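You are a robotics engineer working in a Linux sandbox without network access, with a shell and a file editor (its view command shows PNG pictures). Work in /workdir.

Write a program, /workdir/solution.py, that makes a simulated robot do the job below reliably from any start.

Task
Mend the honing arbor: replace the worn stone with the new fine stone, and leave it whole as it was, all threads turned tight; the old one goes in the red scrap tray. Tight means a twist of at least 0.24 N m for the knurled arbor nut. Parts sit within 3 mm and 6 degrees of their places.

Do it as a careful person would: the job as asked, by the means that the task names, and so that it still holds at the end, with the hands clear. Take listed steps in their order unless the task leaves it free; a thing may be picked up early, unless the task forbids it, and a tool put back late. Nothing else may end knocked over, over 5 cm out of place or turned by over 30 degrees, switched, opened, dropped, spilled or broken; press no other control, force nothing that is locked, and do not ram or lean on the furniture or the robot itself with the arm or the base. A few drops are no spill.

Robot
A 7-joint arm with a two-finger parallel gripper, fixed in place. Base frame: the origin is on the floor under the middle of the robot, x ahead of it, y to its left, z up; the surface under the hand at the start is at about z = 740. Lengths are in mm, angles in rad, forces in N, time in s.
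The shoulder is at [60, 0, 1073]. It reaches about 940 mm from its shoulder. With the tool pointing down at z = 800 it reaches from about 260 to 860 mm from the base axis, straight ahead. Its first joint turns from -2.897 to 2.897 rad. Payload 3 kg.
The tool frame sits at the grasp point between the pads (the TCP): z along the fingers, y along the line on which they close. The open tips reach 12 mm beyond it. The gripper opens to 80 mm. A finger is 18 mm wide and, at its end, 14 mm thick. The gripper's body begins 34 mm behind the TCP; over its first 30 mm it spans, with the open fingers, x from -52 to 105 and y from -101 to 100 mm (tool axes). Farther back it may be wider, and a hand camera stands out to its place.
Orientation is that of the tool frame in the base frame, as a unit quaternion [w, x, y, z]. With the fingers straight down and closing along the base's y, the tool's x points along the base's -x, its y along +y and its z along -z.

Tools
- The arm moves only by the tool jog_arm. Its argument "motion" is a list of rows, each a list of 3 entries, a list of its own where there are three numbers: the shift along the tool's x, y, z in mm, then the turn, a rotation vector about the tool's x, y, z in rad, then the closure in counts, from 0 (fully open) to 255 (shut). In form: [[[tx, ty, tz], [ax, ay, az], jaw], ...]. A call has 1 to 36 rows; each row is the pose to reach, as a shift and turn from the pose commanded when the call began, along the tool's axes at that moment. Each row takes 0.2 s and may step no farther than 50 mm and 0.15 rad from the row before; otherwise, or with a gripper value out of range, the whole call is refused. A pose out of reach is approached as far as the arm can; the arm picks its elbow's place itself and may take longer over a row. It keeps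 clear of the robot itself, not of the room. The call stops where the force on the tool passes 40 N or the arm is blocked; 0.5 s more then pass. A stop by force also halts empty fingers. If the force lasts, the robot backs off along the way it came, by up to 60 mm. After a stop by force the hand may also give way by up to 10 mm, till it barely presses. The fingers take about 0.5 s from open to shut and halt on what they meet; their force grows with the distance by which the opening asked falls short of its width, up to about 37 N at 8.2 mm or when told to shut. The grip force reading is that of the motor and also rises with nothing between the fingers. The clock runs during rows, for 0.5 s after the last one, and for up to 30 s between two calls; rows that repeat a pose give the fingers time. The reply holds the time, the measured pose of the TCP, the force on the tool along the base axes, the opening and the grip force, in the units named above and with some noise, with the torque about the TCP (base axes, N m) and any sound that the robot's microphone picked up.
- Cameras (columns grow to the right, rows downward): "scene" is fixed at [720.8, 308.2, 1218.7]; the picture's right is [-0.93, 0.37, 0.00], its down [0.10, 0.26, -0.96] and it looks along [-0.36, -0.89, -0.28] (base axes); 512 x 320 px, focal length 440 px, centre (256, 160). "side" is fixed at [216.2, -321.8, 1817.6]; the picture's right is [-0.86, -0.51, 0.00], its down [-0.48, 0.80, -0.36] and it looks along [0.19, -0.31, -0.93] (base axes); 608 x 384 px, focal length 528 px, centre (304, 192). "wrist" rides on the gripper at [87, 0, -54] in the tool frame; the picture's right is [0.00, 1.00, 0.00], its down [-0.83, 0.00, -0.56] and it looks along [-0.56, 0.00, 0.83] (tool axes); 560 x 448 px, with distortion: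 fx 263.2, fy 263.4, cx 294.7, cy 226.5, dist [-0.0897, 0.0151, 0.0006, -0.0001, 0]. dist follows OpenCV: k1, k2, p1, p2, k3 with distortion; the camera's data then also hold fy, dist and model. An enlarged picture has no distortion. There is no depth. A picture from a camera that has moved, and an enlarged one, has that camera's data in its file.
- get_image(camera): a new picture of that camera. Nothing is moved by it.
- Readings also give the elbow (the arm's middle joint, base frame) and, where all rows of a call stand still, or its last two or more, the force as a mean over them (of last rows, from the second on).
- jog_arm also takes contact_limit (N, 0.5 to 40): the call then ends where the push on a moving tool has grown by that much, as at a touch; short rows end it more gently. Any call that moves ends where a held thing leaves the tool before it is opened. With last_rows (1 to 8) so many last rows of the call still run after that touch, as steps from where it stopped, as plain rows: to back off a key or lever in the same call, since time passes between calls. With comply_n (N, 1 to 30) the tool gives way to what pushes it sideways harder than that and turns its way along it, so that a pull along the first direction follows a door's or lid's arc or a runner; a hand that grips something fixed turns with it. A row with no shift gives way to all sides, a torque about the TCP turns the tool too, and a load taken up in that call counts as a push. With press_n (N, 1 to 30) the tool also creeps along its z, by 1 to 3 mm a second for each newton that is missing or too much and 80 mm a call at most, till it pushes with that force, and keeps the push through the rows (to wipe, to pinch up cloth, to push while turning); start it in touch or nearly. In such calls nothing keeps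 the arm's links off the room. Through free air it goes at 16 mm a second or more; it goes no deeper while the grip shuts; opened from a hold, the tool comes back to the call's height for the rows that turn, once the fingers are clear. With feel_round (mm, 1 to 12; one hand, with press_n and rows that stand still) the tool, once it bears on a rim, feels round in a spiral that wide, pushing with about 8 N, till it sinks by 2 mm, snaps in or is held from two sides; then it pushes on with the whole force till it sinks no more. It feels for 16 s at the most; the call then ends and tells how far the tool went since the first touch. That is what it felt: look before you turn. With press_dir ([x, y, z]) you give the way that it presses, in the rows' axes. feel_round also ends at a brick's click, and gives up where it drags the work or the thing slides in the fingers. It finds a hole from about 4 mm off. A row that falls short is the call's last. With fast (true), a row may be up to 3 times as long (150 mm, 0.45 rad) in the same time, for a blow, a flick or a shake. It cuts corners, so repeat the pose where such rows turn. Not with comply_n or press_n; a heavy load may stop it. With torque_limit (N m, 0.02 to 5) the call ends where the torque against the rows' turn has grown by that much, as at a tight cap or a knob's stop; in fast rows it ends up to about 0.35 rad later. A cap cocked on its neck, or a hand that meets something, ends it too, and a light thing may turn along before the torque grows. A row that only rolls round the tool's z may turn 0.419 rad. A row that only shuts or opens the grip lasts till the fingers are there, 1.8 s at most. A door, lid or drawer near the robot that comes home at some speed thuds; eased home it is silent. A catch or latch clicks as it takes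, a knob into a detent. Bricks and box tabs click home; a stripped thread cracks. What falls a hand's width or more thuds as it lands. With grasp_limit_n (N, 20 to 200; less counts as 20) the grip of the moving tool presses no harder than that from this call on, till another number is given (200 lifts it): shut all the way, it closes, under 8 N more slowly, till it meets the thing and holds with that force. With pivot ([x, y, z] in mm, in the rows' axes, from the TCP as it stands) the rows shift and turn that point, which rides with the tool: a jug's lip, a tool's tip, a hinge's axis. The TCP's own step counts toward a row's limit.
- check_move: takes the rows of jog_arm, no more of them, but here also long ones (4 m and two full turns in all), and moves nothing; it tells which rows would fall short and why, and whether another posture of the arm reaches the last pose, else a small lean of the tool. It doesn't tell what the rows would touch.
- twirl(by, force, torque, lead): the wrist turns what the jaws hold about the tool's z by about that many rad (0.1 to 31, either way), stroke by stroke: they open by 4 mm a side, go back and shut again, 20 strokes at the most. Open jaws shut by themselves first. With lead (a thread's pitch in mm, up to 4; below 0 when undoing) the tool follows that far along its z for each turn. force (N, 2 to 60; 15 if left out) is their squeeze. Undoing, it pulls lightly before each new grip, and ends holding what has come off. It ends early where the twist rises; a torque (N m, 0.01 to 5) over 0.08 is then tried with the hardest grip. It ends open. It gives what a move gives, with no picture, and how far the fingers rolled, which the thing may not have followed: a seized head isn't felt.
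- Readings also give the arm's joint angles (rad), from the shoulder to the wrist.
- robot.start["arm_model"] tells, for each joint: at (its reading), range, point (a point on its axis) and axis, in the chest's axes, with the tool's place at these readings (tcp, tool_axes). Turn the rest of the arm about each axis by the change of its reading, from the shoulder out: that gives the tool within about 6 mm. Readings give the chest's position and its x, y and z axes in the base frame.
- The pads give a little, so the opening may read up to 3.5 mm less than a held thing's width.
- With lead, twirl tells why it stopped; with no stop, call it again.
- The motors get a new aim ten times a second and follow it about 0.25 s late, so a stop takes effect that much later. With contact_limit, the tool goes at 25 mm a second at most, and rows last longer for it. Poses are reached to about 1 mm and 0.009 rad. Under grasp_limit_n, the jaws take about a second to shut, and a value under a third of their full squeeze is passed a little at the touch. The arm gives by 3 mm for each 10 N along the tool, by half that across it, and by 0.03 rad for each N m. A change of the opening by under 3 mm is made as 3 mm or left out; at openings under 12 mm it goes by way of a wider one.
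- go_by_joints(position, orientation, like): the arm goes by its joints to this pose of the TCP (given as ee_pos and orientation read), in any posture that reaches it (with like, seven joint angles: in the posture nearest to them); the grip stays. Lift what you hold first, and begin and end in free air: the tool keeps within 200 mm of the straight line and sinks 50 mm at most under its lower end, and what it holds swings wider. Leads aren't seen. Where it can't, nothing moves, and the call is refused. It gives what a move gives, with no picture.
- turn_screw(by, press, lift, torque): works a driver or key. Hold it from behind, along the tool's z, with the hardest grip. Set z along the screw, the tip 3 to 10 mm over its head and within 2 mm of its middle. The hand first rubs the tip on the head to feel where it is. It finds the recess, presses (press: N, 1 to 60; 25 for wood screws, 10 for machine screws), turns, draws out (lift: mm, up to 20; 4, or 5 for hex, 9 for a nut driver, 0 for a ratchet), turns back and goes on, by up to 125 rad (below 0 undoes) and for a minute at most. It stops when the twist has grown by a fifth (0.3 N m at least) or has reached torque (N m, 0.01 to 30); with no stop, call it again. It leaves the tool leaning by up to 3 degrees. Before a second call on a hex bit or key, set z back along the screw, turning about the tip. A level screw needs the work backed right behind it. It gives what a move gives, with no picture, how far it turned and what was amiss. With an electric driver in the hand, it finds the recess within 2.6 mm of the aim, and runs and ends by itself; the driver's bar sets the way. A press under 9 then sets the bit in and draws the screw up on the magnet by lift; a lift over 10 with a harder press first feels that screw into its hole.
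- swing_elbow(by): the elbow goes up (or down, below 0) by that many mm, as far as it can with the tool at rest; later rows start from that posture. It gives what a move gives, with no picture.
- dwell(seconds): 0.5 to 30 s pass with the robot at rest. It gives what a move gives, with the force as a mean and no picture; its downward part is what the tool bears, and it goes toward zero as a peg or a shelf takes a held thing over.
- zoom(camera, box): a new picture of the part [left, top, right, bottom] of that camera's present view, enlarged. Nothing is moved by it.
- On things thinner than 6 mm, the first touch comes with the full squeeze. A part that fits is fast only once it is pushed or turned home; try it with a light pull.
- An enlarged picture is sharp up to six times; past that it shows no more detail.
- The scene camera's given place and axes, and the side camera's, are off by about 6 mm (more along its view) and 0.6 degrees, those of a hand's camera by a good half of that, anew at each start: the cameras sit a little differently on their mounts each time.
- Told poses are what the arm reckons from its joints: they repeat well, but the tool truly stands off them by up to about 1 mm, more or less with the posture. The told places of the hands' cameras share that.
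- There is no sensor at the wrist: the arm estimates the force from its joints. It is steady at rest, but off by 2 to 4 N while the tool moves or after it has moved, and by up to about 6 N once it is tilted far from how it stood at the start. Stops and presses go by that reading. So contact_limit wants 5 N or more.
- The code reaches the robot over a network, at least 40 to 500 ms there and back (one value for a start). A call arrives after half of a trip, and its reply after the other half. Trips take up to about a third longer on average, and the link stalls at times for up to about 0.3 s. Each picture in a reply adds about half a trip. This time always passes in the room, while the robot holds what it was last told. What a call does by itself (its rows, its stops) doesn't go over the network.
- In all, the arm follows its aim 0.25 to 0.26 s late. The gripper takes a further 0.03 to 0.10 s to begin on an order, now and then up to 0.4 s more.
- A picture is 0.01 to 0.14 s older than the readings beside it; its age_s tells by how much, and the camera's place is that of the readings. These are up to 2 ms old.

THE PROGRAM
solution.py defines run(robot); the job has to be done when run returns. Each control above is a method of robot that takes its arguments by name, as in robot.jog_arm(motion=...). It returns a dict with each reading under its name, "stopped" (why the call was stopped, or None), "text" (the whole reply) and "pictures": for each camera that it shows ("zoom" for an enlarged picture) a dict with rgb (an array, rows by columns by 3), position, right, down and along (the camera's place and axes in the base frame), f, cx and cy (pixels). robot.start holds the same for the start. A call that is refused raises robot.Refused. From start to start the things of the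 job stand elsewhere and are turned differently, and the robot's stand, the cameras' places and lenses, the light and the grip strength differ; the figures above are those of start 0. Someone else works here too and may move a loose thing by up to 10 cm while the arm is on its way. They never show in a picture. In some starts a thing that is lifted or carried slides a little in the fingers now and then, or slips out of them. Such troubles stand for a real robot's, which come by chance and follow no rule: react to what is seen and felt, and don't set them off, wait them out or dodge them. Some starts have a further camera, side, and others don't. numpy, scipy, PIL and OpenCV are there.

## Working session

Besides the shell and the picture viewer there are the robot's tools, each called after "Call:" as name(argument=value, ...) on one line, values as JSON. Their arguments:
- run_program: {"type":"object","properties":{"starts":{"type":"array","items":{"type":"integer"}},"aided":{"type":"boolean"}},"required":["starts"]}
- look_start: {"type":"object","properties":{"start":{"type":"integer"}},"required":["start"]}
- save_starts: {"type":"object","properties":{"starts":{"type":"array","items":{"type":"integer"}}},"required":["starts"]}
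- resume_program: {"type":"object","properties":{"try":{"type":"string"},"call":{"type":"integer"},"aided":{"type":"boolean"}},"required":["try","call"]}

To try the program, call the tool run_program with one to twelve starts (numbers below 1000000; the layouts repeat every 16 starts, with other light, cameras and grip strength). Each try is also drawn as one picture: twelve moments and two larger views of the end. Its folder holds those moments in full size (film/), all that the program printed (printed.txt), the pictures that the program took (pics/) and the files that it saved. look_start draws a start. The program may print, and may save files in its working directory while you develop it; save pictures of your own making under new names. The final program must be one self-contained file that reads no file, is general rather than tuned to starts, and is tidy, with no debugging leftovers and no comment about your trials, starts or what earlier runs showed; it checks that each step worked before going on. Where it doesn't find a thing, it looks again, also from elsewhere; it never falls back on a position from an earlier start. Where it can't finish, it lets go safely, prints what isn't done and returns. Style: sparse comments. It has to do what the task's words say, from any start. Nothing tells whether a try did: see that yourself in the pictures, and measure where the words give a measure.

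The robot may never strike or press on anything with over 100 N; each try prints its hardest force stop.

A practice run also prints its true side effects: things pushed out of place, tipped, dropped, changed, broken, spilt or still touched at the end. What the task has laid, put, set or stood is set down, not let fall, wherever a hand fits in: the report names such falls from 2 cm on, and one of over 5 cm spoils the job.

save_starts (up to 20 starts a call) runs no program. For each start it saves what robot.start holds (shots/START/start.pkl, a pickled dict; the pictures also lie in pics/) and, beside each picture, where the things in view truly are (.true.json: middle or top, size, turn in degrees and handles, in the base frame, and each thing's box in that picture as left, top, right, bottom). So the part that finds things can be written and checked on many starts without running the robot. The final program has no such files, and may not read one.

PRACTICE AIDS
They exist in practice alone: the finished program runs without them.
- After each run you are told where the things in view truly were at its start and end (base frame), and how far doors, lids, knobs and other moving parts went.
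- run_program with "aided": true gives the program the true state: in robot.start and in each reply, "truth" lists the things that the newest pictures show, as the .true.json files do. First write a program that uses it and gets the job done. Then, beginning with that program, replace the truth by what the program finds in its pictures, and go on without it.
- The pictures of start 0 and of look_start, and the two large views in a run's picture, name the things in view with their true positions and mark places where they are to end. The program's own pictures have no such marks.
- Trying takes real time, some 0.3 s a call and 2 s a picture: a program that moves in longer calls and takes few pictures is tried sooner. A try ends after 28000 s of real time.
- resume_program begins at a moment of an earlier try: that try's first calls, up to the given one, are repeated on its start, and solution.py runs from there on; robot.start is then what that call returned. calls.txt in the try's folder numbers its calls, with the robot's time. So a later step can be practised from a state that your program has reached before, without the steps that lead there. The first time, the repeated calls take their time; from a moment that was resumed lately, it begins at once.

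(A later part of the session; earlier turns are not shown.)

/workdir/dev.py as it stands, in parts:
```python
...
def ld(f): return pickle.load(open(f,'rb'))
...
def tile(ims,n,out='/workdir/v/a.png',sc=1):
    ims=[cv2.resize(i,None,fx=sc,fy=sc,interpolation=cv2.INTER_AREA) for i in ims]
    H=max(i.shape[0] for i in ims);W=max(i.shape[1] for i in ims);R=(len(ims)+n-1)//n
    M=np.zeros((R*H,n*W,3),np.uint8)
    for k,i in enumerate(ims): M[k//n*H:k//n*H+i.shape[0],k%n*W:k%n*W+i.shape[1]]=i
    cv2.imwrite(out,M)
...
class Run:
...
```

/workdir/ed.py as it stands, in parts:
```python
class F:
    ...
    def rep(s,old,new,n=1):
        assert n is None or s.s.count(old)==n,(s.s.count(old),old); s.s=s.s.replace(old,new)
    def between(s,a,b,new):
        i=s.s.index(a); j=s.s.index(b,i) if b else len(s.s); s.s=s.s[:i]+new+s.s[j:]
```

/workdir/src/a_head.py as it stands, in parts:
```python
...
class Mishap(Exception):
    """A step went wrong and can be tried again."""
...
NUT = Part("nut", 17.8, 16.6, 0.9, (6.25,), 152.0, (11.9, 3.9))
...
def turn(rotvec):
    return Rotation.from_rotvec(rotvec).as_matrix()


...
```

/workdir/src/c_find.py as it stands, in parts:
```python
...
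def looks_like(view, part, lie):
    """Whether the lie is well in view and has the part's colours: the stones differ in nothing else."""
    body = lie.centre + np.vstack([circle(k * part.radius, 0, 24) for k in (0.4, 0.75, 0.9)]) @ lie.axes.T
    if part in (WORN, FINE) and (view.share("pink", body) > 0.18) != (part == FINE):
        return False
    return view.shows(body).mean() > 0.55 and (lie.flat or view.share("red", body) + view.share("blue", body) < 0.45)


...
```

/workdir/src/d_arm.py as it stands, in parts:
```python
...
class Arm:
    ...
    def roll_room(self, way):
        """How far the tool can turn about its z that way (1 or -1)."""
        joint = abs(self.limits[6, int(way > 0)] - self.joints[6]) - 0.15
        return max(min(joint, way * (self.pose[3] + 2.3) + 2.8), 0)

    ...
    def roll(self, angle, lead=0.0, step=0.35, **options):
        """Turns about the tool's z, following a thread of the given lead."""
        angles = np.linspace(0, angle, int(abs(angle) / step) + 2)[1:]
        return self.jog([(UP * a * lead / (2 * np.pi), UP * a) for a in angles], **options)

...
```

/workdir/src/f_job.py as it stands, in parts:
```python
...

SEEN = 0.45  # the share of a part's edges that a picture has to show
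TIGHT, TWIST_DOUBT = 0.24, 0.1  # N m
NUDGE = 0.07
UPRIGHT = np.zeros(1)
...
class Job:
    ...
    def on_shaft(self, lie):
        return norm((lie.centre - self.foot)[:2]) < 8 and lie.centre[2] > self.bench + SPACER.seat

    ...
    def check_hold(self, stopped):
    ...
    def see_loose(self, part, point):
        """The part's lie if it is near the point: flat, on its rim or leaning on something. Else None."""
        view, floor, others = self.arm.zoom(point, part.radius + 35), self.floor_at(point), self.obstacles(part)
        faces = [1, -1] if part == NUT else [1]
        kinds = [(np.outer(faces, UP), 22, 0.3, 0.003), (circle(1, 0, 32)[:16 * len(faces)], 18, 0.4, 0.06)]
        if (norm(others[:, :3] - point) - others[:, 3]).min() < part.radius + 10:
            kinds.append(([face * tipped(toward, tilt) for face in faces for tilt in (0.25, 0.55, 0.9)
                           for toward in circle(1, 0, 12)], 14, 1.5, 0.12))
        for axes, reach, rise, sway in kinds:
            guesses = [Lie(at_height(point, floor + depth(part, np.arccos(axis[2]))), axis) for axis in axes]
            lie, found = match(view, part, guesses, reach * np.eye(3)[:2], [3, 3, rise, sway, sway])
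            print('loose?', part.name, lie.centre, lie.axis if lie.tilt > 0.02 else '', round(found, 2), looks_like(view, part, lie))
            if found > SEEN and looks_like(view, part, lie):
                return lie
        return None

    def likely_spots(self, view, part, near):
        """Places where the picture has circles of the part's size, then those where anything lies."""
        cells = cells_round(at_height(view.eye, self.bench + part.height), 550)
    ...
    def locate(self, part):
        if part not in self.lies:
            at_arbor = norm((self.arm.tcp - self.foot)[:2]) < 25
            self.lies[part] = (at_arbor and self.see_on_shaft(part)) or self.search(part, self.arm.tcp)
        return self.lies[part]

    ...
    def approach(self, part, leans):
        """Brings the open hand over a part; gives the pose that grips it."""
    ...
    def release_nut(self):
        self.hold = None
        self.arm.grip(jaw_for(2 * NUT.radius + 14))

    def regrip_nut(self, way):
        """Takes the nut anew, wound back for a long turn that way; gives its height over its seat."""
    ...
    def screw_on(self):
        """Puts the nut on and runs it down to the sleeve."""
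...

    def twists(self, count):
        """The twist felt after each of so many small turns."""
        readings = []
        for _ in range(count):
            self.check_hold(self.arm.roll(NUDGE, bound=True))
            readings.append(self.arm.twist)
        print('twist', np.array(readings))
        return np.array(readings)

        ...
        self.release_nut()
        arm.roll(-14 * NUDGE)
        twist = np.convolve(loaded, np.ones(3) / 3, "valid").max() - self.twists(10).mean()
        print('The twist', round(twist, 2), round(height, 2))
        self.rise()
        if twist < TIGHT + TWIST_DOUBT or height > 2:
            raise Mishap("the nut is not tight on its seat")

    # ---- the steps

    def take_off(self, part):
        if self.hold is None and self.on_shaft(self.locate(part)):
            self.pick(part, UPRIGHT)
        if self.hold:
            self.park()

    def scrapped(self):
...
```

```bash
cd /workdir && grep -l twirl runs/*/calls.txt | head; ls runs/032_start30; cat > t29.py <<'E'
from dev import *
for s in (30,31,29):
    r=Run(32,s)
    idx=[i for i,(n,kw,o) in enumerate(r.L) if n=='jog_arm' and len(kw['motion'])==1 and abs(kw['motion'][0][1][2]-0.07)<1e-6]
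    print(s,r.foot)
    for i in range(idx[0]-4,idx[0]+17):
        n,kw,o=r.L[i]
        if n=='jog_arm': print(i,len(kw['motion']),np.array(o['ee_pos'])-r.foot,o['contact_force'],o['wrist_torque'],o['grip_width'],o['grip_force'],o['joint angles'][6])
E
python3 t29.py
```

```text
runs/002_start0/calls.txt
runs/003_start0/calls.txt
runs/004_start0/calls.txt
runs/005_start0/calls.txt
runs/006_start0/calls.txt
calls.txt
film
film.png
log.pkl
notes.txt
pics
printed.txt
solution.py
state.pkl
30 [636.5  424.52 741.05]
367 10 [  0.3   -0.32 165.05] [1.6, 0.8, 2.4] [-0.04, 0.29, -0.07] 50.0 0.1 -3.269
368 2 [  0.2   -0.12 165.45] [0.1, -0.2, 3.0] [-0.01, 0.3, -0.04] 35.4 44.0 -3.262
369 30 [  0.4   -0.62 164.95] [-0.8, -1.5, 2.9] [0.35, 0.0, 0.11] 35.5 44.2 -1.431
370 2 [  0.4   -0.62 164.95] [1.2, 1.7, 1.8] [0.27, -0.06, 0.01] 35.5 44.7 -1.431
371 1 [  0.1   -0.32 164.95] [0.8, 0.1, 2.0] [-0.05, 0.35, 0.2] 35.5 43.9 -1.377
372 1 [ -0.    -0.22 164.85] [2.0, 1.6, 1.9] [-0.19, 0.44, 0.25] 35.4 43.7 -1.309
373 1 [  0.1   -0.42 164.85] [1.3, -0.9, 3.7] [-0.13, 0.58, 0.14] 35.0 43.9 -1.237
374 1 [ -0.    -0.22 164.75] [1.5, 0.9, 1.1] [0.3, -0.08, 0.4] 35.0 44.4 -1.189
375 1 [  0.1   -0.42 164.75] [1.7, -0.3, 1.7] [-0.01, 0.53, 0.62] 35.0 43.7 -1.129
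376 1 [ -0.1   -0.02 164.65] [-2.8, -2.3, 2.1] [0.16, 0.0, 0.5] 35.0 44.2 -1.052
377 1 [  0.3   -0.82 164.85] [-0.8, -1.3, 1.1] [0.06, 0.32, 0.27] 35.2 43.8 -0.988
378 1 [  0.3   -1.02 164.75] [1.3, 0.4, 0.2] [0.01, 0.52, 0.24] 35.0 43.8 -0.923
379 1 [  0.1   -0.52 164.65] [0.7, -0.1, 0.5] [0.14, 0.22, 0.16] 34.9 43.9 -0.853
380 1 [  0.1   -0.32 164.75] [-1.1, -1.2, 0.2] [0.23, 0.0, 0.38] 35.0 44.3 -0.794
381 1 [ -0.    -0.32 164.95] [0.2, 0.0, -0.4] [0.22, 0.34, 0.1] 35.2 44.0 -0.73
382 1 [ -0.    -0.22 165.05] [-2.8, -0.2, 0.5] [0.25, 0.03, 0.45] 35.4 43.5 -0.67
383 1 [ -0.    -0.52 165.15] [-4.3, -0.1, -0.3] [0.12, 0.1, 0.27] 35.5 44.1 -0.599
384 1 [ -0.    -0.12 165.45] [-4.2, -0.3, 0.7] [0.03, 0.14, 0.22] 35.5 44.5 -0.534
385 1 [ -0.1   -0.12 165.75] [-3.6, -0.6, 1.2] [0.14, 0.32, 0.07] 35.2 43.8 -0.466
386 1 [ -0.     0.38 165.85] [-2.1, 1.6, 0.7] [0.04, 0.09, 0.28] 35.0 43.9 -0.403
387 2 [  0.2   -0.52 165.35] [0.8, 0.8, 0.6] [0.08, 0.19, -0.02] 50.0 0.1 -0.394
31 [ 750.17 -100.22  740.25]
383 10 [ -0.17  -0.48 165.75] [2.1, 1.2, 0.0] [-0.21, 0.2, 0.23] 49.3 0.0 -3.257
384 2 [ -0.17   0.02 165.85] [3.0, 1.2, 0.6] [-0.07, 0.39, 0.22] 35.3 43.2 -3.257
385 30 [ -0.07  -0.08 165.35] [3.4, 2.6, -2.1] [-0.38, -0.15, -0.01] 35.6 43.2 -1.082
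386 2 [ -0.07  -0.08 165.35] [2.4, 2.5, -2.1] [-0.4, -0.2, -0.01] 35.6 42.9 -1.08
387 1 [  0.13   0.42 165.15] [3.8, 2.6, -1.3] [-0.28, -0.17, 0.13] 35.3 42.4 -1.026
388 1 [ -0.07  -0.08 165.15] [1.5, 2.1, -0.1] [-0.28, 0.03, 0.19] 35.3 42.8 -0.958
389 1 [  0.03   0.22 165.05] [2.3, 1.5, -1.8] [-0.37, 0.27, 0.38] 35.0 42.8 -0.902
390 1 [  0.33   0.52 165.05] [4.2, 1.9, -0.4] [-0.35, -0.04, 0.55] 35.0 42.4 -0.843
391 1 [ -0.47  -0.38 164.75] [2.5, 3.8, -1.8] [-0.4, 0.0, 0.44] 35.0 43.3 -0.777
392 1 [ -0.27  -0.08 164.75] [5.2, 1.3, -1.0] [0.05, 0.5, 0.33] 35.3 43.0 -0.705
393 1 [ -0.37  -0.18 164.65] [3.4, 1.4, -1.4] [-0.06, 0.39, 0.19] 35.0 43.2 -0.641
394 1 [ -0.37  -0.18 164.55] [2.1, 1.5, -0.4] [-0.21, 0.27, 0.12] 35.0 43.1 -0.574
395 1 [ -0.17  -0.08 164.55] [0.5, 2.4, -1.5] [-0.35, 0.03, 0.52] 35.0 42.8 -0.518
396 1 [ -0.27  -0.08 164.55] [2.2, 2.2, -0.5] [-0.5, 0.16, 0.52] 35.3 42.7 -0.459
397 1 [ -0.17  -0.08 164.55] [3.8, 0.5, -2.0] [-0.21, 0.32, 0.35] 35.6 42.9 -0.387
398 1 [ -0.17  -0.08 164.55] [2.2, 0.8, -1.6] [-0.22, 0.2, -0.05] 35.6 43.3 -0.314
399 1 [  0.03   0.02 164.75] [3.6, 3.0, -1.4] [-0.58, 0.12, 0.24] 35.6 43.2 -0.255
400 1 [  0.03   0.02 164.85] [2.9, 3.3, -0.7] [-0.2, 0.41, 0.02] 35.3 42.5 -0.187
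401 1 [  0.23   0.32 165.05] [2.0, 0.4, -1.0] [-0.26, 0.19, 0.34] 35.0 43.0 -0.129
402 1 [  0.43   0.32 165.15] [2.3, 0.5, -0.2] [-0.04, 0.19, 0.59] 35.0 42.7 -0.072
403 2 [ -0.07  -0.68 165.85] [2.9, 1.5, 0.6] [-0.14, 0.33, -0.09] 49.8 0.0 -0.056
29 [ 700.41 -100.16  740.55]
391 10 [ -0.41   0.16 165.55] [-1.9, 1.2, -0.4] [-0.28, -0.08, -0.14] 49.9 0.1 -3.398
392 2 [ -0.31  -0.24 165.65] [-3.0, 0.7, 0.1] [-0.34, -0.17, -0.04] 35.5 38.1 -3.398
393 31 [ -0.11  -0.04 165.15] [-0.1, 3.9, -0.4] [-0.64, -0.09, -0.08] 34.9 38.2 0.508
394 1 [ -0.61   0.46 165.15] [0.7, 4.5, -1.2] [-0.61, 0.11, 0.41] 35.2 37.9 0.557
395 1 [ -0.41   0.36 165.15] [0.1, 4.5, -0.9] [-0.47, -0.08, 0.42] 35.5 38.1 0.621
396 1 [ -0.51   0.56 165.15] [-1.4, 6.6, 0.0] [-0.65, 0.38, 0.17] 35.5 38.3 0.689
397 1 [ -0.41   0.36 165.15] [-1.4, 4.1, 0.2] [-0.31, -0.12, 0.03] 35.5 37.4 0.764
398 1 [ -0.41   0.46 165.15] [-0.8, 5.1, 0.7] [-0.28, 0.33, 0.22] 35.5 38.3 0.827
399 1 [ -0.11  -0.04 165.15] [2.4, 3.2, -0.8] [-0.13, -0.14, 0.24] 35.2 38.0 0.894
400 1 [ -0.21   0.26 165.25] [1.7, 4.4, -1.5] [-0.49, -0.01, 0.43] 34.9 38.1 0.949
401 1 [ -0.31   0.56 165.25] [1.4, 4.1, -2.0] [-0.35, 0.03, 0.58] 34.9 38.1 1.009
402 1 [ -0.11  -0.34 165.25] [1.0, 4.8, -2.6] [-0.49, -0.16, 0.38] 35.2 38.2 1.079
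403 1 [ -0.01  -0.84 165.25] [3.4, 1.6, -2.5] [-0.57, 0.23, 0.31] 35.2 37.4 1.147
404 1 [ -0.21   0.06 165.05] [1.4, 4.2, -1.3] [-0.45, 0.26, 0.19] 35.2 37.9 1.215
405 1 [ -0.21  -0.74 165.15] [4.0, 4.9, -1.1] [-0.52, 0.58, -0.19] 34.9 38.0 1.285
406 1 [ -0.21  -0.44 165.15] [2.0, 2.0, -0.6] [-0.43, 0.24, 0.38] 35.2 38.1 1.339
407 1 [ -0.31  -0.14 165.25] [-2.3, 2.3, 0.8] [-0.23, 0.22, 0.48] 35.5 37.9 1.405
408 1 [ -0.41  -0.54 165.25] [-2.5, 2.5, 0.7] [-0.24, 0.09, 0.51] 35.5 38.2 1.468
409 1 [ -0.41  -0.34 165.25] [-1.3, 2.2, -0.1] [-0.23, 0.12, 0.12] 35.5 38.2 1.539
410 2 [ -0.31  -0.24 165.25] [-1.4, 2.0, -0.7] [-0.31, -0.03, -0.06] 49.6 0.0 1.548
```

```bash
cd /workdir && for r in 002 003 004 005 006; do echo == $r; grep twirl runs/${r}_start0/calls.txt | cut -c1-200; done; cat > t30.py <<'E'
from dev import *
for r in range(2,7):
    try: L=ld(f'runs/{r:03d}_start0/log.pkl')
    except Exception as e: print(r,e); continue
    for n,kw,o in L:
        if n=='twirl': print(r,kw,o.get('stopped'),'|',o['text'][:420].replace('\n',' / '))
E
python3 t30.py | cut -c1-600 | tail -20
```

```text
== 002
16 37.1 s twirl
== 003
13 51.1 s twirl
14 84.2 s twirl
15 116.9 s twirl
16 149.5 s twirl
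17 182.1 s twirl
18 214.6 s twirl
19 232.0 s twirl
== 004
13 51.1 s twirl
14 84.2 s twirl
15 116.9 s twirl
16 149.5 s twirl
17 182.1 s twirl
18 214.6 s twirl
19 232.0 s twirl
== 005
13 51.1 s twirl
14 84.2 s twirl
15 116.9 s twirl
16 149.5 s twirl
17 182.1 s twirl
18 214.6 s twirl
19 232.0 s twirl
54 354.8 s twirl
55 416.3 s twirl
56 438.2 s twirl
57 453.2 s twirl
58 474.0 s twirl
59 488.1 s twirl
60 509.4 s twirl
== 006
13 51.1 s twirl
14 84.2 s twirl
15 116.9 s twirl
16 149.5 s twirl
17 182.1 s twirl
18 214.6 s twirl
19 232.0 s twirl
54 354.8 s twirl
55 416.3 s twirl
2 [Errno 2] No such file or directory: 'runs/002_start0/log.pkl'
3 [Errno 2] No such file or directory: 'runs/003_start0/log.pkl'
4 [Errno 2] No such file or directory: 'runs/004_start0/log.pkl'
5 [Errno 2] No such file or directory: 'runs/005_start0/log.pkl'
6 [Errno 2] No such file or directory: 'runs/006_start0/log.pkl'
```

```bash
cd /workdir && for r in 003 005 006; do echo == $r; cut -c1-330 runs/${r}_start0/printed.txt | grep -i -E "twirl|twist|rolled|tight|stop" | head -24; done; tail -30 runs/005_start0/solution.py
```

```text
== 003
time: 51.1 | ee_pos: [354.0, -636.5, 906.2] | orientation: [0.001, 0.843, -0.538, 0.0] | contact_force: [0.1, 0.6, -0.2] | mean force: [0.08, 0.64, -0.18] | wrist_torque: [-0.18, 0.11, -0.06] | grip_width: 54.3 | grip_force: 0.2 | joint angles: [-1.262, 0.649, 0.152, 1.567, -0.117, 0.934, -3.077] | fingers rolled: -6.283 | strok
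time: 84.2 | ee_pos: [353.8, -636.3, 907.7] | orientation: [0.001, 0.842, -0.539, 0.0] | contact_force: [-1.2, 0.9, 1.0] | mean force: [-1.18, 0.82, 0.96] | wrist_torque: [0.05, -0.06, 0.08] | grip_width: 54.3 | grip_force: 0.1 | joint angles: [-1.269, 0.646, 0.161, 1.567, -0.12, 0.934, -3.074] | fingers rolled: -6.283 | strokes
time: 116.9 | ee_pos: [354.0, -637.0, 909.0] | orientation: [-0.001, 0.842, -0.54, 0.002] | contact_force: [-0.1, 1.5, 0.3] | mean force: [-0.17, 1.37, 0.29] | wrist_torque: [-0.13, -0.05, -0.05] | grip_width: 54.3 | grip_force: 0.0 | joint angles: [-1.274, 0.648, 0.166, 1.566, -0.119, 0.937, -3.074] | fingers rolled: -6.283 | s
time: 149.5 | ee_pos: [353.8, -636.8, 910.7] | orientation: [0.0, 0.842, -0.54, 0.001] | contact_force: [-1.8, 0.8, 1.1] | mean force: [-1.77, 0.78, 1.16] | wrist_torque: [0.08, -0.1, 0.01] | grip_width: 54.3 | grip_force: 0.2 | joint angles: [-1.272, 0.644, 0.164, 1.564, -0.12, 0.942, -3.074] | fingers rolled: -6.283 | strokes:
time: 182.1 | ee_pos: [353.8, -636.3, 912.3] | orientation: [0.0, 0.843, -0.539, -0.001] | contact_force: [-0.5, -0.1, 0.3] | mean force: [-0.46, -0.06, 0.28] | wrist_torque: [0.04, -0.16, 0.09] | grip_width: 54.1 | grip_force: 0.1 | joint angles: [-1.271, 0.642, 0.162, 1.562, -0.122, 0.949, -3.072] | fingers rolled: -6.283 | st
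time: 214.6 | ee_pos: [354.0, -636.7, 914.9] | orientation: [0.006, 0.842, -0.54, 0.001] | contact_force: [0.7, 0.8, 0.4] | mean force: [0.68, 0.87, 0.4] | wrist_torque: [-0.03, 0.09, -0.02] | grip_width: 54.1 | grip_force: 0.1 | joint angles: [-1.265, 0.635, 0.157, 1.569, -0.126, 0.939, -3.065] | fingers rolled: -6.283 | stroke
time: 232.0 | ee_pos: [353.3, -636.1, 919.9] | orientation: [0.009, 0.953, -0.302, -0.002] | contact_force: [-1.3, 0.4, -0.7] | wrist_torque: [0.08, -0.19, -0.02] | grip_width: 35.2 | grip_force: 29.3 | joint angles: [-1.339, 0.634, 0.248, 1.571, -0.195, 0.951, -3.553] | fingers rolled: -3.665 | strokes: 2 | stopped: it has come
move t 246.4 [191.5, -524.5, 752.5] cmd [ 191.3 -523.7  745. ] [-0.001, 0.539, 0.842, 0.0] F [-1.2, 2.3, 1.8] T [-0.18, -0.1, 0.13] w 35.2 37.0 stopped in row 9: the force on the tool changed by as much as was asked; the commanded pose now lies on the row's line, as far along as the tool got
stopped in row 9: the force on the tool changed by as much as was asked; the commanded pose now lies on the row's line, as far along as the tool got
move t 264.6 [281.7, -481.5, 754.0] cmd [ 282.1 -481.8  745. ] [-0.001, 0.539, 0.842, 0.001] F [-0.3, 0.2, 1.6] T [0.11, -0.1, 0.09] w 26.8 36.3 stopped in row 9: the force on the tool changed by as much as was asked; the commanded pose now lies on the row's line, as far along as the tool got
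stopped in row 9: the force on the tool changed by as much as was asked; the commanded pose now lies on the row's line, as far along as the tool got
move t 283.0 [373.0, -438.7, 753.8] cmd [ 372.9 -439.9  745. ] [-0.001, 0.539, 0.842, 0.001] F [-0.8, 0.0, 1.7] T [0.04, -0.15, 0.15] w 40.7 36.9 stopped in row 8: the force on the tool changed by as much as was asked; the commanded pose now lies on the row's line, as far along as the tool got
stopped in row 8: the force on the tool changed by as much as was asked; the commanded pose now lies on the row's line, as far along as the tool got
move t 294.8 [354.5, -637.0, 872.8] cmd [ 353.3 -636.2  855. ] [0.002, 0.539, 0.842, -0.001] F [-0.7, -0.3, 0.9] T [-0.1, -0.13, 0.29] w 79.9 0.0 stopped in row 10: the force on the tool changed by as much as was asked; the commanded pose now lies on the row's line, as far along as the tool got
stopped in row 10: the force on the tool changed by as much as was asked; the commanded pose now lies on the row's line, as far along as the tool got
== 005
move t 249.8 [355.3, -639.4, 919.5] cmd [ 354.9 -639.   905. ] F [-0.3, 0.9, 1.7] T [0.09, -0.24, 0.28] w 35.2 36.6 stopped in row 7: the force on the tool changed by as much as was aske
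move t 255.5 [354.0, -636.7, 914.7] cmd [ 354.4 -638.1  905. ] F [-0.4, -0.6, 0.6] T [0.25, -0.23, 0.19] w 35.0 36.1 stopped in row 6: the force on the tool changed by as much as was aske
move t 261.2 [354.0, -636.9, 914.8] cmd [ 354.1 -637.5  905. ] F [-1.4, 3.7, 2.0] T [0.13, -0.18, 0.18] w 35.0 35.8 stopped in row 7: the force on the tool changed by as much as was aske
move t 267.7 [354.0, -636.9, 914.9] cmd [ 353.1 -635.1  905. ] F [-0.2, 0.5, 2.1] T [0.11, -0.13, 0.26] w 35.0 36.1 stopped in row 11: the force on the tool changed by as much as was ask
move t 273.5 [353.9, -636.6, 915.0] cmd [ 352.8 -634.5  905. ] F [2.2, -5.3, -0.9] T [-0.01, -0.31, 0.28] w 35.0 36.5 stopped in row 7: the force on the tool changed by as much as was aske
move t 279.3 [353.9, -636.0, 915.2] cmd [ 353.6 -636.3  905. ] F [3.0, -5.5, 0.6] T [0.07, -0.12, 0.28] w 35.0 36.1 stopped in row 7: the force on the tool changed by as much as was aske
time: 354.8 | ee_pos: [353.7, -636.6, 910.3] | orientation: [-0.001, 1.0, -0.022, 0.0] | contact_force: [-0.7, 0.2, 0.3] | mean force: [-0.77, 0.62, -0.01] | wrist_torque: [0.0, -0.05, -0.14] | grip_width: 53.9 | grip_force: 0.1 | joint angles: [-0.604, 0.768, -0.682, 1.541, 0.539, 1.03, 1.752] | fingers rolled: 16.057 | strokes
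time: 416.3 | ee_pos: [353.8, -636.4, 907.0] | orientation: [0.005, 1.0, -0.026, 0.003] | contact_force: [0.2, 1.8, 0.9] | mean force: [0.27, 1.7, 0.71] | wrist_torque: [-0.08, -0.01, 0.02] | grip_width: 54.1 | grip_force: 0.0 | joint angles: [-0.604, 0.764, -0.675, 1.557, 0.541, 1.0, 1.758] | fingers rolled: 15.708 | strokes: 6
time: 438.2 | ee_pos: [354.1, -635.8, 906.4] | orientation: [0.005, 0.964, 0.267, 0.002] | contact_force: [-0.1, 1.0, 0.5] | mean force: [-0.34, 1.19, 0.55] | wrist_torque: [-0.19, 0.13, 0.1] | grip_width: 54.1 | grip_force: 0.1 | joint angles: [-0.679, 0.728, -0.572, 1.562, 0.452, 0.976, 1.211] | fingers rolled: 1.501 | strokes
time: 453.2 | ee_pos: [352.8, -636.5, 906.8] | orientation: [-0.001, 0.999, 0.046, 0.002] | contact_force: [-0.8, 0.5, 0.4] | mean force: [-0.86, 0.54, 0.45] | wrist_torque: [0.09, -0.01, -0.13] | grip_width: 53.5 | grip_force: 0.0 | joint angles: [-0.634, 0.757, -0.642, 1.546, 0.511, 1.011, 1.628] | fingers rolled: 1.501 | stro
time: 474.0 | ee_pos: [353.9, -636.2, 907.3] | orientation: [-0.001, 0.941, 0.339, 0.002] | contact_force: [-0.8, 1.0, -0.3] | mean force: [-0.92, 1.19, 0.11] | wrist_torque: [-0.16, -0.09, -0.04] | grip_width: 54.1 | grip_force: 0.0 | joint angles: [-0.709, 0.723, -0.539, 1.55, 0.424, 0.99, 1.077] | fingers rolled: 1.501 | stro
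time: 488.1 | ee_pos: [355.1, -636.1, 907.8] | orientation: [-0.001, 0.992, 0.125, 0.005] | contact_force: [-0.5, 0.7, 0.1] | mean force: [-0.59, 0.77, 0.04] | wrist_torque: [-0.21, -0.06, 0.1] | grip_width: 53.7 | grip_force: 0.1 | joint angles: [-0.656, 0.744, -0.609, 1.548, 0.489, 1.004, 1.484] | fingers rolled: 1.501 | strok
time: 509.4 | ee_pos: [353.9, -637.0, 909.3] | orientation: [-0.003, 0.91, 0.415, 0.005] | contact_force: [0.0, 1.2, 0.4] | mean force: [-0.23, 1.59, 0.69] | wrist_torque: [-0.03, -0.03, 0.05] | grip_width: 54.3 | grip_force: 0.0 | joint angles: [-0.737, 0.714, -0.506, 1.543, 0.4, 0.995, 0.922] | fingers rolled: 1.501 | strokes:
== 006
roll 2.00 255 486.9 [353.9, -636.4, 906.4] yaw 81.40 0.398 F [0.8, 0.9, 0.3] T [-0.04, 0.28, -0.09] 35.0 37.1 [(24.0, 900.0)] stopped in row 13: the torque grew by the amount asked; the commanded pose is now the measured one None
    print(' | '.join(l for l in o['text'].split('\n') if not l.startswith(('chest','elbow','joints allow'))))
def tr(o,name):
    for t in o.get('truth',[]):
        if t['name']==name: print('   TRUE',name,t['centre'],t['yaw'],t['tilt'])
def zoom_at(a,name,pt,w,h,cam='scene'):
    s=a.r.get_image(camera=cam)['pictures'][cam] if not hasattr(a,cam) else getattr(a,cam); setattr(a,cam,s)
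    d=np.array(pt)-s['position']; x=s['cx']+s['f']*d@s['right']/(d@s['along']); y=s['cy']+s['f']*d@s['down']/(d@s['along'])
    H,W=s['rgb'].shape[:2]
    a.zoom(name,[int(max(0,x-w)),int(max(0,y-h)),int(min(W,x+w)),int(min(H,y+h))],cam)
def run(robot):
    a=Arm(robot); a.jaw=255
    c=np.array([353.6,-636.3,900])
    yaw=np.arctan2(c[1],c[0]-60); R=down(yaw)
    u=np.array([np.cos(yaw),np.sin(yaw),0]); v=np.array([-u[1],u[0],0])
    P=lambda z,q=c: np.array([q[0],q[1],z])
    N='knurled arbor nut'
    a.move(R=down(yaw+1.5)); a.move(P(925),R=down(yaw+3.1))
    for off in (3,2,1.3,-1.3,-2,0):
        a.move(P(922,c+u*off),hold=2); tr(a.last,N)
        a.move(P(905,c+u*off),step=1,contact_limit=6); tr(a.last,N)
        a.move(hold=4,press_n=6); tr(a.last,N); a.sync()
        if off: a.move(P(922,c+u*off),R=down(yaw+3.1))
    for k in range(4):
        o=robot.jog_arm(motion=[[[0,0,0],[0,0,0.2*i],255] for i in range(1,7)],press_n=6); a.last=o; a.sync(); a.show('turn',o); tr(o,N)
    a.move(a.p+[0,0,6],step=1,contact_limit=14); tr(a.last,N)
    a.move(hold=4,press_n=1); a.sync()
    o=robot.twirl(by=31,force=30,lead=1.75,torque=0.35); brief(o); tr(o,N)
    o=robot.twirl(by=31,force=30,lead=1.75,torque=0.35); brief(o); tr(o,N)
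    for t in (0.35,0.5,0.7,1.0,1.5):
        o=robot.twirl(by=1.5,force=30,lead=1.75,torque=t); print(t); brief(o); tr(o,N)
```

```bash
cd /workdir && grep -E "fingers rolled|TRUE" runs/005_start0/printed.txt | tail -16 | sed 's/.*fingers rolled/fingers rolled/' | cut -c1-400; echo; cut -c1-200 runs/006_start0/printed.txt | head -90; tail -22 runs/006_start0/solution.py
```

```text
   TRUE knurled arbor nut [353.0, -636.0, 909.0] 120.0 0
   TRUE knurled arbor nut [353.0, -636.0, 910.0] 120.0 0
fingers rolled: 16.057 | strokes: 6
   TRUE knurled arbor nut [353.0, -636.0, 905.0] -80.0 0
fingers rolled: 15.708 | strokes: 6
   TRUE knurled arbor nut [353.0, -636.0, 901.0] 99.0 0
fingers rolled: 1.501 | strokes: 2
   TRUE knurled arbor nut [353.0, -636.0, 900.0] 20.0 0
fingers rolled: 1.501 | strokes: 2
   TRUE knurled arbor nut [353.0, -636.0, 900.0] 12.0 0
fingers rolled: 1.501 | strokes: 2
   TRUE knurled arbor nut [353.0, -636.0, 900.0] 11.0 0
fingers rolled: 1.501 | strokes: 2
   TRUE knurled arbor nut [353.0, -636.0, 900.0] 10.0 0
fingers rolled: 1.501 | strokes: 2
   TRUE knurled arbor nut [353.0, -636.0, 900.0] 10.0 0

roll -3.50 80 419.7 [354.6, -636.8, 907.0] yaw -162.17 -1.477 F [-0.2, 1.5, 1.0] T [-0.07, -0.01, 0.05] 54.1 0.1 [(99.0, 901.0)] None None
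roll 0.00 255 421.1 [354.2, -636.5, 906.9] yaw -162.39 -1.473 F [0.5, 1.7, 0.9] T [-0.12, -0.1, 0.12] 35.2 36.8 [(98.0, 901.0)] None None
dwell 422.3 [354.2, -636.5, 906.9] yaw -162.39 -1.473 F [0.6, 1.9, 0.8] T [0.31, 0.04, 0.12] 35.2 37.4 [(98.0, 901.0)] None None
dwell 423.4 [354.2, -636.5, 906.9] yaw -162.39 -1.473 F [0.0, 3.9, 1.8] T [0.35, 0.04, 0.11] 35.2 37.3 [(98.0, 901.0)] None None
dwell 424.5 [354.2, -636.5, 906.9] yaw -162.39 -1.473 F [-0.2, 4.3, 2.0] T [0.29, 0.04, 0.13] 35.2 37.4 [(98.0, 901.0)] None None
dwell 425.7 [354.2, -636.5, 906.9] yaw -162.39 -1.473 F [0.2, 3.8, 1.5] T [0.38, 0.03, 0.13] 35.2 37.5 [(98.0, 901.0)] None None
time: 428.3
ee_pos: [354.2, -636.5, 906.9]
orientation: [-0.001, -0.152, 0.988, -0.002]
contact_force: [-0.5, 5.5, 2.1]
mean force: [0.27, 3.01, 1.3]
wrist_torque: [-0.01, -0.04, 0.1]
grip_width: 35.2
grip_force: 37.1
joint angles: [-1.077, 0.642, -0.073, 1.569, 0.052, 0.929, -1.473]
elbow: [175.9, -228.0, 1277.0]
chest position: [0.0, 0.1, 1073.1]
chest axes: [[1.0, 0.0, 0.0], [0.0, 1.0, 0.0], [0.0, 0.0, 1.0]]
roll 0.80 255 429.7 [354.2, -636.9, 906.7] yaw 151.29 -0.73 F [0.5, -0.3, 1.5] T [-0.11, -0.03, 0.16] 35.2 37.2 [(52.0, 900.0)] None None
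roll 0.06 255 430.7 [354.2, -636.9, 906.7] yaw 147.95 -0.675 F [-0.2, -2.4, 1.6] T [0.03, -0.26, 0.14] 35.2 37.4 [(48.0, 900.0)] None None
roll 0.06 255 431.5 [354.2, -636.9, 906.7] yaw 144.83 -0.625 F [-0.7, -0.8, 1.4] T [0.11, -0.22, 0.13] 35.2 37.1 [(45.0, 900.0)] None None
roll 0.06 255 432.3 [354.2, -636.9, 906.7] yaw 141.36 -0.567 F [-0.1, 0.0, 1.3] T [0.18, -0.1, 0.25] 35.2 37.2 [(42.0, 900.0)] None None
roll 0.06 255 433.2 [354.1, -636.9, 906.6] yaw 138.16 -0.517 F [-0.5, -0.3, 0.7] T [-0.2, -0.1, 0.39] 35.2 37.1 [(38.0, 900.0)] None None
roll 0.06 255 434.0 [354.1, -637.0, 906.6] yaw 134.72 -0.461 F [-0.8, 0.8, 1.2] T [0.17, -0.35, 0.49] 35.2 36.5 [(35.0, 900.0)] None None
roll 0.06 255 434.8 [354.1, -637.0, 906.6] yaw 131.07 -0.405 F [-1.8, 1.2, -0.3] T [-0.23, -0.02, 0.59] 35.2 36.9 [(31.0, 900.0)] None None
roll 0.06 255 435.7 [354.1, -637.0, 906.6] yaw 127.69 -0.349 F [-1.4, 1.3, 1.9] T [0.11, -0.1, 0.33] 35.2 36.3 [(28.0, 900.0)] None None
roll 0.06 255 436.5 [354.1, -637.0, 906.6] yaw 124.31 -0.293 F [0.5, 0.0, 0.8] T [-0.01, 0.02, 0.4] 35.2 37.0 [(24.0, 900.0)] None None
roll 0.06 255 437.3 [354.1, -636.8, 906.7] yaw 121.08 -0.243 F [0.4, 0.5, 0.8] T [0.08, -0.12, 0.43] 35.2 36.7 [(21.0, 900.0)] None None
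roll 0.06 255 438.2 [354.1, -636.8, 906.7] yaw 117.90 -0.19 F [-0.6, 0.6, 0.6] T [-0.06, -0.11, 0.65] 35.2 36.9 [(18.0, 900.0)] None None
roll 0.06 255 439.0 [354.1, -636.8, 906.7] yaw 114.75 -0.14 F [0.8, 1.7, 1.2] T [-0.17, -0.06, 0.6] 35.2 36.8 [(15.0, 900.0)] None None
roll 0.06 255 439.8 [354.1, -636.9, 906.7] yaw 111.03 -0.08 F [0.7, 1.8, 1.3] T [-0.15, -0.04, 0.48] 35.4 36.9 [(14.0, 900.0)] None None
roll 0.06 255 440.6 [354.1, -636.9, 906.7] yaw 107.25 -0.019 F [-1.4, 1.0, 0.9] T [-0.16, -0.1, 0.54] 35.6 36.4 [(14.0, 900.0)] None None
roll 0.06 255 441.5 [354.0, -636.6, 906.7] yaw 103.97 0.033 F [-2.4, 1.5, -0.3] T [0.02, -0.19, 0.47] 35.6 37.5 [(14.0, 900.0)] None None
roll 0.06 255 442.3 [354.0, -636.6, 906.7] yaw 100.23 0.094 F [0.3, -0.5, 0.3] T [0.2, 0.04, 0.56] 35.4 36.9 [(14.0, 900.0)] None None
roll 0.06 255 443.1 [353.9, -636.6, 906.7] yaw 96.65 0.154 F [-1.1, 1.4, 0.2] T [-0.25, -0.01, 0.45] 35.4 36.8 [(13.0, 900.0)] None None
roll 0.06 255 444.0 [353.9, -636.6, 906.7] yaw 93.24 0.208 F [0.0, 0.8, 2.0] T [-0.28, 0.09, 0.5] 35.2 37.7 [(13.0, 900.0)] None None
roll 0.06 255 444.8 [353.9, -636.6, 906.7] yaw 90.57 0.251 F [-0.5, -0.1, 0.9] T [-0.13, -0.06, 0.59] 35.0 36.7 [(13.0, 900.0)] None None
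dwell 445.9 [353.9, -636.6, 906.7] yaw 90.08 0.258 F [0.2, 0.6, 1.5] T [-0.13, 0.39, 0.33] 35.0 37.0 [(13.0, 900.0)] None None
dwell 447.1 [353.9, -636.6, 906.7] yaw 90.00 0.26 F [-0.9, 0.7, 1.0] T [-0.23, -0.11, 0.16] 35.0 37.2 [(13.0, 900.0)] None None
dwell 448.2 [353.9, -636.6, 906.7] yaw 90.00 0.26 F [-0.7, -0.3, 0.8] T [-0.17, -0.3, 0.37] 35.0 37.1 [(13.0, 900.0)] None None
dwell 449.4 [353.9, -636.6, 906.7] yaw 90.00 0.26 F [-0.7, -0.2, 0.7] T [-0.18, -0.29, 0.37] 35.0 37.1 [(13.0, 900.0)] None None
roll 0.00 80 450.8 [353.9, -636.5, 906.7] yaw 89.51 0.269 F [-0.4, 0.0, 0.5] T [-0.07, -0.02, 0.24] 55.0 0.0 [(13.0, 900.0)] None None
dwell 451.9 [353.9, -636.6, 906.7] yaw 89.51 0.269 F [-0.4, 0.0, 0.5] T [-0.07, -0.02, 0.23] 55.0 0.1 [(13.0, 900.0)] None None
dwell 453.0 [353.9, -636.5, 906.7] yaw 89.51 0.269 F [-0.3, 0.0, 0.5] T [-0.06, -0.01, 0.24] 55.0 0.1 [(13.0, 900.0)] None None
dwell 454.2 [353.9, -636.6, 906.7] yaw 89.51 0.269 F [-0.3, 0.0, 0.6] T [-0.07, -0.02, 0.22] 55.0 0.0 [(13.0, 900.0)] None None
dwell 455.3 [353.9, -636.6, 906.7] yaw 89.51 0.269 F [-0.3, 0.0, 0.5] T [-0.07, -0.01, 0.23] 55.0 0.0 [(13.0, 900.0)] None None
roll 0.00 255 456.8 [353.9, -636.6, 906.7] yaw 89.51 0.267 F [-0.8, 0.4, 1.2] T [-0.1, 0.03, 0.06] 35.0 37.1 [(13.0, 900.0)] None None
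roll 0.30 255 458.6 [353.9, -636.6, 906.7] yaw 72.43 0.543 F [0.8, 0.3, 0.7] T [0.01, 0.11, 0.11] 35.0 37.5 [(12.0, 900.0)] None None
dwell 460.2 [353.9, -636.5, 906.7] yaw 72.18 0.546 F [0.1, -0.1, 0.5] T [-0.02, -0.23, -0.04] 35.0 36.6 [(12.0, 900.0)] None None
roll 0.00 80 461.6 [353.9, -636.5, 906.7] yaw 72.18 0.546 F [0.6, 0.0, 0.4] T [0.06, 0.11, 0.08] 55.0 0.0 [(12.0, 900.0)] None None
dwell 463.3 [353.9, -636.5, 906.7] yaw 72.18 0.546 F [0.6, -0.1, 0.5] T [0.07, 0.11, 0.09] 55.0 0.0 [(12.0, 900.0)] None None
roll 0.00 255 464.7 [353.9, -636.5, 906.7] yaw 72.18 0.548 F [1.4, 0.4, 1.0] T [0.13, 0.4, 0.0] 35.0 37.2 [(12.0, 900.0)] None None
roll 0.30 255 466.5 [354.2, -636.0, 906.7] yaw 55.54 0.817 F [-1.1, 2.3, 1.3] T [-0.24, -0.08, 0.37] 35.6 36.9 [(12.0, 900.0)] None None
dwell 468.2 [354.2, -636.0, 906.7] yaw 55.28 0.822 F [0.6, 2.1, 1.2] T [0.08, 0.25, 0.14] 35.4 36.8 [(12.0, 900.0)] None None
roll 0.00 80 469.6 [354.2, -635.9, 906.7] yaw 55.28 0.817 F [-0.4, 0.5, 0.3] T [-0.18, -0.06, 0.15] 54.6 0.1 [(12.0, 900.0)] None None
dwell 471.2 [354.2, -635.9, 906.7] yaw 55.28 0.817 F [-0.5, 0.6, 0.3] T [-0.18, -0.06, 0.15] 54.6 0.1 [(12.0, 900.0)] None None
roll 0.00 255 472.7 [354.2, -636.0, 906.7] yaw 55.18 0.819 F [-0.2, -1.1, 0.3] T [-0.2, -0.15, 0.31] 35.6 37.1 [(12.0, 900.0)] None None
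roll -0.01 255 473.5 [354.2, -636.0, 906.7] yaw 55.44 0.817 F [-0.3, -1.3, 0.4] T [-0.19, -0.21, 0.13] 35.4 37.2 [(12.0, 900.0)] None None
roll -0.01 255 474.3 [354.2, -636.0, 906.7] yaw 56.21 0.805 F [0.0, -1.1, 0.1] T [-0.1, -0.08, -0.14] 35.6 37.0 [(12.0, 900.0)] None None
roll -0.01 255 475.2 [354.2, -636.1, 906.7] yaw 56.97 0.789 F [-0.6, 0.3, 0.7] T [-0.14, -0.21, -0.11] 35.6 37.2 [(13.0, 900.0)] None None
roll -0.01 255 476.0 [354.1, -636.1, 906.7] yaw 57.90 0.778 F [-0.3, -1.1, 0.7] T [-0.07, 0.0, -0.09] 35.6 37.0 [(13.0, 900.0)] None None
roll -0.01 255 476.8 [354.1, -636.1, 906.7] yaw 58.92 0.761 F [0.5, -0.5, 0.7] T [0.3, 0.34, -0.12] 35.6 37.0 [(13.0, 900.0)] None None
roll -0.01 255 477.7 [354.1, -636.2, 906.7] yaw 59.75 0.749 F [-0.5, 0.4, 0.4] T [-0.02, -0.19, -0.13] 35.6 37.1 [(14.0, 900.0)] None None
roll -0.01 255 478.5 [354.0, -636.3, 906.6] yaw 60.83 0.73 F [0.2, 1.4, 1.2] T [0.2, 0.16, -0.22] 35.6 37.1 [(14.0, 900.0)] None None
roll -0.01 255 479.3 [354.0, -636.3, 906.6] yaw 61.59 0.716 F [0.4, -0.3, 0.1] T [0.21, 0.21, -0.16] 35.4 37.4 [(14.0, 900.0)] None None
roll -0.01 255 480.2 [354.0, -636.3, 906.6] yaw 62.26 0.705 F [-1.0, 1.3, 0.9] T [0.12, -0.06, -0.22] 35.4 37.1 [(14.0, 900.0)] None None
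roll -0.01 255 481.0 [354.0, -636.3, 906.6] yaw 63.50 0.688 F [-0.7, -1.0, 0.1] T [0.05, -0.33, -0.12] 35.4 37.2 [(15.0, 900.0)] None None
roll -1.50 255 483.3 [353.8, -636.4, 906.7] yaw 149.84 -0.712 F [-1.2, 0.7, 1.5] T [0.22, -0.23, 0.11] 35.0 37.1 [(93.0, 901.0)] None None
roll 2.00 255 486.9 [353.9, -636.4, 906.4] yaw 81.40 0.398 F [0.8, 0.9, 0.3] T [-0.04, 0.28, -0.09] 35.0 37.1 [(24.0, 900.0)] stopped in row 13: the torque grew by the amount asked; the commanded pose
dwell 488.6 [353.9, -636.4, 906.4] yaw 81.72 0.393 F [1.2, 0.7, 0.7] T [0.09, 0.37, 0.16] 35.0 37.0 [(25.0, 900.0)] None None
roll 0.00 80 490.0 [353.9, -636.4, 906.4] yaw 81.81 0.393 F [0.3, 0.6, 0.2] T [-0.01, 0.06, 0.04] 55.0 0.0 [(25.0, 900.0)] None None
dwell 491.6 [353.9, -636.4, 906.4] yaw 81.81 0.393 F [0.3, 0.6, 0.2] T [0.0, 0.06, 0.05] 55.0 0.0 [(25.0, 900.0)] None None
        return [(t['yaw'],t['centre'][2]) for t in o['truth'] if t['name']==N]
    def rep(tag,o):
        R=quat_R(o['orientation']); print(tag,o['time'],o['ee_pos'],'yaw %.2f'%np.degrees(np.arctan2(R[1,0],R[0,0])),o['joint angles'][6],'F',o['contact_force'],'T',o['wrist_torque'],o['grip_width'],o['grip_force'],ty(o),o['stopped'],o.get('sound'))
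    def roll(by,n,jaw,hold=0,**kw):
        rows=[[[0,0,0],[0,0,by*i/n],jaw] for i in range(1,n+1)]; rows+=rows[-1:]*hold
        o=robot.jog_arm(motion=rows,**kw); rep('roll %.2f %d'%(by,jaw),o); return o
    roll(-3.5,14,80)
    roll(0,3,255,grasp_limit_n=200)
    for i in range(4): rep('dwell',robot.dwell(seconds=0.5))
    print(robot.dwell(seconds=2)['text'])
    roll(0.8,4,255)
    for i in range(18): roll(0.06,1,255)
    for i in range(4): rep('dwell',robot.dwell(seconds=0.5))
    roll(0,3,80)
    for i in range(4): rep('dwell',robot.dwell(seconds=0.5))
    for k in range(2):
        roll(0,3,255); roll(0.3,6,255); rep('dwell',robot.dwell(seconds=1)); roll(0,3,80); rep('dwell',robot.dwell(seconds=1))
    roll(0,3,255)
    for i in range(10): roll(-0.015,1,255)
    roll(-1.5,8,255)
    roll(2,20,255,torque_limit=0.3)
    rep('dwell',robot.dwell(seconds=1)); roll(0,3,80); rep('dwell',robot.dwell(seconds=1))
```

```bash
cd /workdir && cat > e1.py <<'E'
from ed import F
with F('src/f_job.py') as f:
    f.rep('''SEEN = 0.45  # the share of a part's edges that a picture has to show''','''SEEN, PLAINLY_SEEN = 0.45, 0.65  # shares of a part's edges that a picture shows''')
    f.rep('''        for axes, reach, rise, sway in kinds:
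''','''        fits = []
        for axes, reach, rise, sway in kinds:
''')
    f.rep('''            if found > SEEN and looks_like(view, part, lie):
                return lie
        return None
''','''            if found > SEEN and looks_like(view, part, lie):
                fits.append((found + 0.1 * lie.flat, lie))
                if found > PLAINLY_SEEN:
                    break
        return max(fits, key=lambda fit: fit[0], default=(0, None))[1]
''')
    f.between('''    def twists(self, count):''','''    # ---- the steps''','''    def nudge(self):
        """The twist felt after a small turn."""
        self.check_hold(self.arm.roll(NUDGE, bound=True))
        return self.arm.twist

    def tighten(self):
        """Turns the nut till the pads skid on its knurl; the twist is weighed against that of the empty hand."""
        arm = self.arm
        if self.hold or not self.on_shaft(self.locate(NUT)):
            self.screw_on()
        self.approach(NUT, UPRIGHT)
        arm.roll(-arm.roll_room(-1))
        idle = np.mean([self.nudge() for _ in range(10)])
        height = self.regrip_nut(1)
        readings, twists = [0, 0], [0] * 12
        while max(twists[:-11]) < TIGHT + TWIST_DOUBT and arm.roll_room(1) > NUDGE and len(readings) < 100:
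            readings.append(self.nudge() - idle)
            twists.append(np.mean(readings[-3:]))
        print('twist', round(idle, 2), np.array(readings))
        print('The twist', round(max(twists), 2), len(readings) - 2, round(height, 2))
        self.release_nut()
        self.rise()
        if max(twists) < TIGHT + TWIST_DOUBT or height > 2:
            raise Mishap("the nut is not tight on its seat")

''')
E
cat ed.py; python3 e1.py; grep -n "the steps" -B6 -A3 src/f_job.py; for r in 033 034 035 036; do ls -d runs/${r}_*; done; cat x.py; cat runs/036_*/printed.txt | cut -c1-260 | head -40
```

```text
class F:
    def __init__(s,p): s.p='/workdir/'+p; s.s=open(s.p).read()
    def __enter__(s): return s
    def __exit__(s,t,*a):
        if t is None: open(s.p,'w').write(s.s)
    def rep(s,old,new,n=1):
        assert n is None or s.s.count(old)==n,(s.s.count(old),old); s.s=s.s.replace(old,new)
    def between(s,a,b,new):
        i=s.s.index(a); j=s.s.index(b,i) if b else len(s.s); s.s=s.s[:i]+new+s.s[j:]
599-        print('The twist', round(max(twists), 2), len(readings) - 2, round(height, 2))
600-        self.release_nut()
601-        self.rise()
602-        if max(twists) < TIGHT + TWIST_DOUBT or height > 2:
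603-            raise Mishap("the nut is not tight on its seat")
604-
605:    # ---- the steps
606-
607-    def take_off(self, part):
608-        if self.hold is None and self.on_shaft(self.locate(part)):
runs/033_start21
runs/034_start21
runs/035_start7
runs/036_start7
def run(robot):
    import pickle
    np.set_printoptions(precision=2, suppress=True, linewidth=200)
    arm = Arm(robot); P = []
    arm.move(pose([400, 330, 1250], 0.3, 0))
    for p in (pose([400, 330, 1250], 0.3, -1.0), pose([100, 480, 1250], -0.2, -1.0)):
        print(arm.move(p), arm.joints, arm.pose); arm.rest()
        P.append(robot.get_image(camera="wrist")["pictures"]["wrist"])
    pickle.dump(P, open('p.pkl', 'wb'))
None [ 0.94  0.47 -0.08  1.03 -0.29  2.61 -3.54] [ 399.4   330.5  1250.3     0.3    -0.99]
None [ 1.4   0.56  0.02  0.88  0.22  2.7  -2.87] [ 100.4   479.8  1249.8    -0.19   -1.  ]
```

```bash
cd /workdir && for r in 033 034; do tail -25 runs/${r}_start21/solution.py | sed -n '/^def run/,$p'; cut -c1-330 runs/${r}_start21/printed.txt | head -30; done; ls runs/036_start7/pics runs/034_start21/film; python3 - <<'E'
from dev import *
ims=[cv2.imread(f) for f in sorted(glob.glob('runs/036_start7/pics/*wrist*.png'))[1:]]+[cv2.imread(f) for f in sorted(glob.glob('shots/21/pics/*.png'))]
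tile(ims,3)
E
```

```text
def run(robot):
    np.set_printoptions(precision=2, suppress=True, linewidth=200)
    arm = Arm(robot); point = np.array([200, 700, 740.])
    goal = pose(point - 190 * arm.outward(point) + UP * 340, CAMERA_IN); start = arm.pose
    def attempt(tag, g, elbow=0.0):
        try: arm.go_by_joints(g, elbow); print(tag, 'ok', arm.joints, arm.pose); return True
        except robot.Refused as e: print(tag, e)
    print(start, goal)
    rough = [arm.azimuth(goal), 0.3, 0, 1.8, 0, 1, CAMERA_IN - goal[3]]
    print(arm.follow(np.array([rough]), goal[None], rounds=20))
    attempt('goal', goal) or attempt('goal high', raised(goal, start[2])) or attempt('goal elbow', goal, .8) or attempt('same swing', pose(goal[:3], start[3] + .5)) or attempt('out', pose(start[:3] + 60 * arm.outward(start), start[3] + .5), .5)
    attempt('goal', goal)
[-168.4   379.8  1197.2    -5.25    0.  ] [ 162.76  513.68 1080.     -3.14    0.  ]
(array([[ 1.37, -0.08, -0.  ,  2.14, -0.  ,  1.08,  0.  ]]), array([0.]))
goal it found no way there; nothing moved
goal high it found no way there; nothing moved
goal elbow it found no way there; nothing moved
same swing it found no way there; nothing moved
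out it found no way there; nothing moved
goal it found no way there; nothing moved
def run(robot):
    np.set_printoptions(precision=2, suppress=True, linewidth=200)
    arm = Arm(robot); point = np.array([200, 700, 740.])
    goal = pose(point - 190 * arm.outward(point) + UP * 340, CAMERA_IN); start = arm.pose
    def attempt(tag, g, elbow=0.0):
        try: arm.go_by_joints(g, elbow); print(tag, 'ok', arm.joints, arm.pose); return True
        except robot.Refused as e: print(tag, e)
    try:
        o = robot.swing_elbow(by=200); arm.take(o); print(arm.joints, o['elbow'], o['stopped'], o['text'][-250:])
    except robot.Refused as e: print('swing', e)
    if attempt('goal', goal): return
    for k in range(6):
        print(arm.move(arm.pose + [15, 8, 0, 0, 0], step=6), arm.joints, arm.tcp)
        if attempt('goal', goal): return
[ 1.02 -0.62  0.83  2.11  0.45  1.49  1.71] [-65.0, -87.2, 1362.0] None .1
joint angles: [1.025, -0.623, 0.834, 2.114, 0.45, 1.487, 1.714]
elbow: [-65.0, -87.2, 1362.0]
out of reach, approached as far as the arm can: row 1
chest position: [0.1, -0.0, 1073.1]
chest axes: [[1.0, 0.0, 0.0], [0.0, 1.0, 0.0], [0.0, 0.0, 1.0]]
goal it found no way there; nothing moved
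None [ 0.68 -0.88  0.95  2.09  0.68  1.64  1.51] [-153.3  388.1 1197.2]
goal it found no way there; nothing moved
None [ 0.56 -0.96  0.96  2.07  0.75  1.71  1.45] [-138.   395.5 1197.2]
goal it found no way there; nothing moved
None [ 0.39 -1.12  0.96  2.05  0.87  1.83  1.35] [-122.7  403.9 1196.8]
goal it found no way there; nothing moved
None [ 0.2  -1.3   0.92  2.02  1.    2.    1.25] [-108.3  411.4 1197.3]
goal it found no way there; nothing moved
None [ 0.09 -1.38  0.89  2.01  1.06  2.08  1.21] [ -93.   419.3 1197.1]
goal it found no way there; nothing moved
None [-0.02 -1.46  0.85  1.99  1.11  2.15  1.17] [ -78.4  427.4 1197.3]
goal it found no way there; nothing moved
runs/034_start21/film:
00_0s.png
01_0s.png
02_5s.png
03_5s.png
04_5s.png
05_5s.png
06_11s.png
07_11s.png
08_11s.png
09_11s.png
10_13s.png
11_13s.png

runs/036_start7/pics:
000_scene.json
000_scene.png
000_side.json
000_side.png
000_wrist.json
000_wrist.png
005_wrist.json
005_wrist.png
009_wrist.json
009_wrist.png
```

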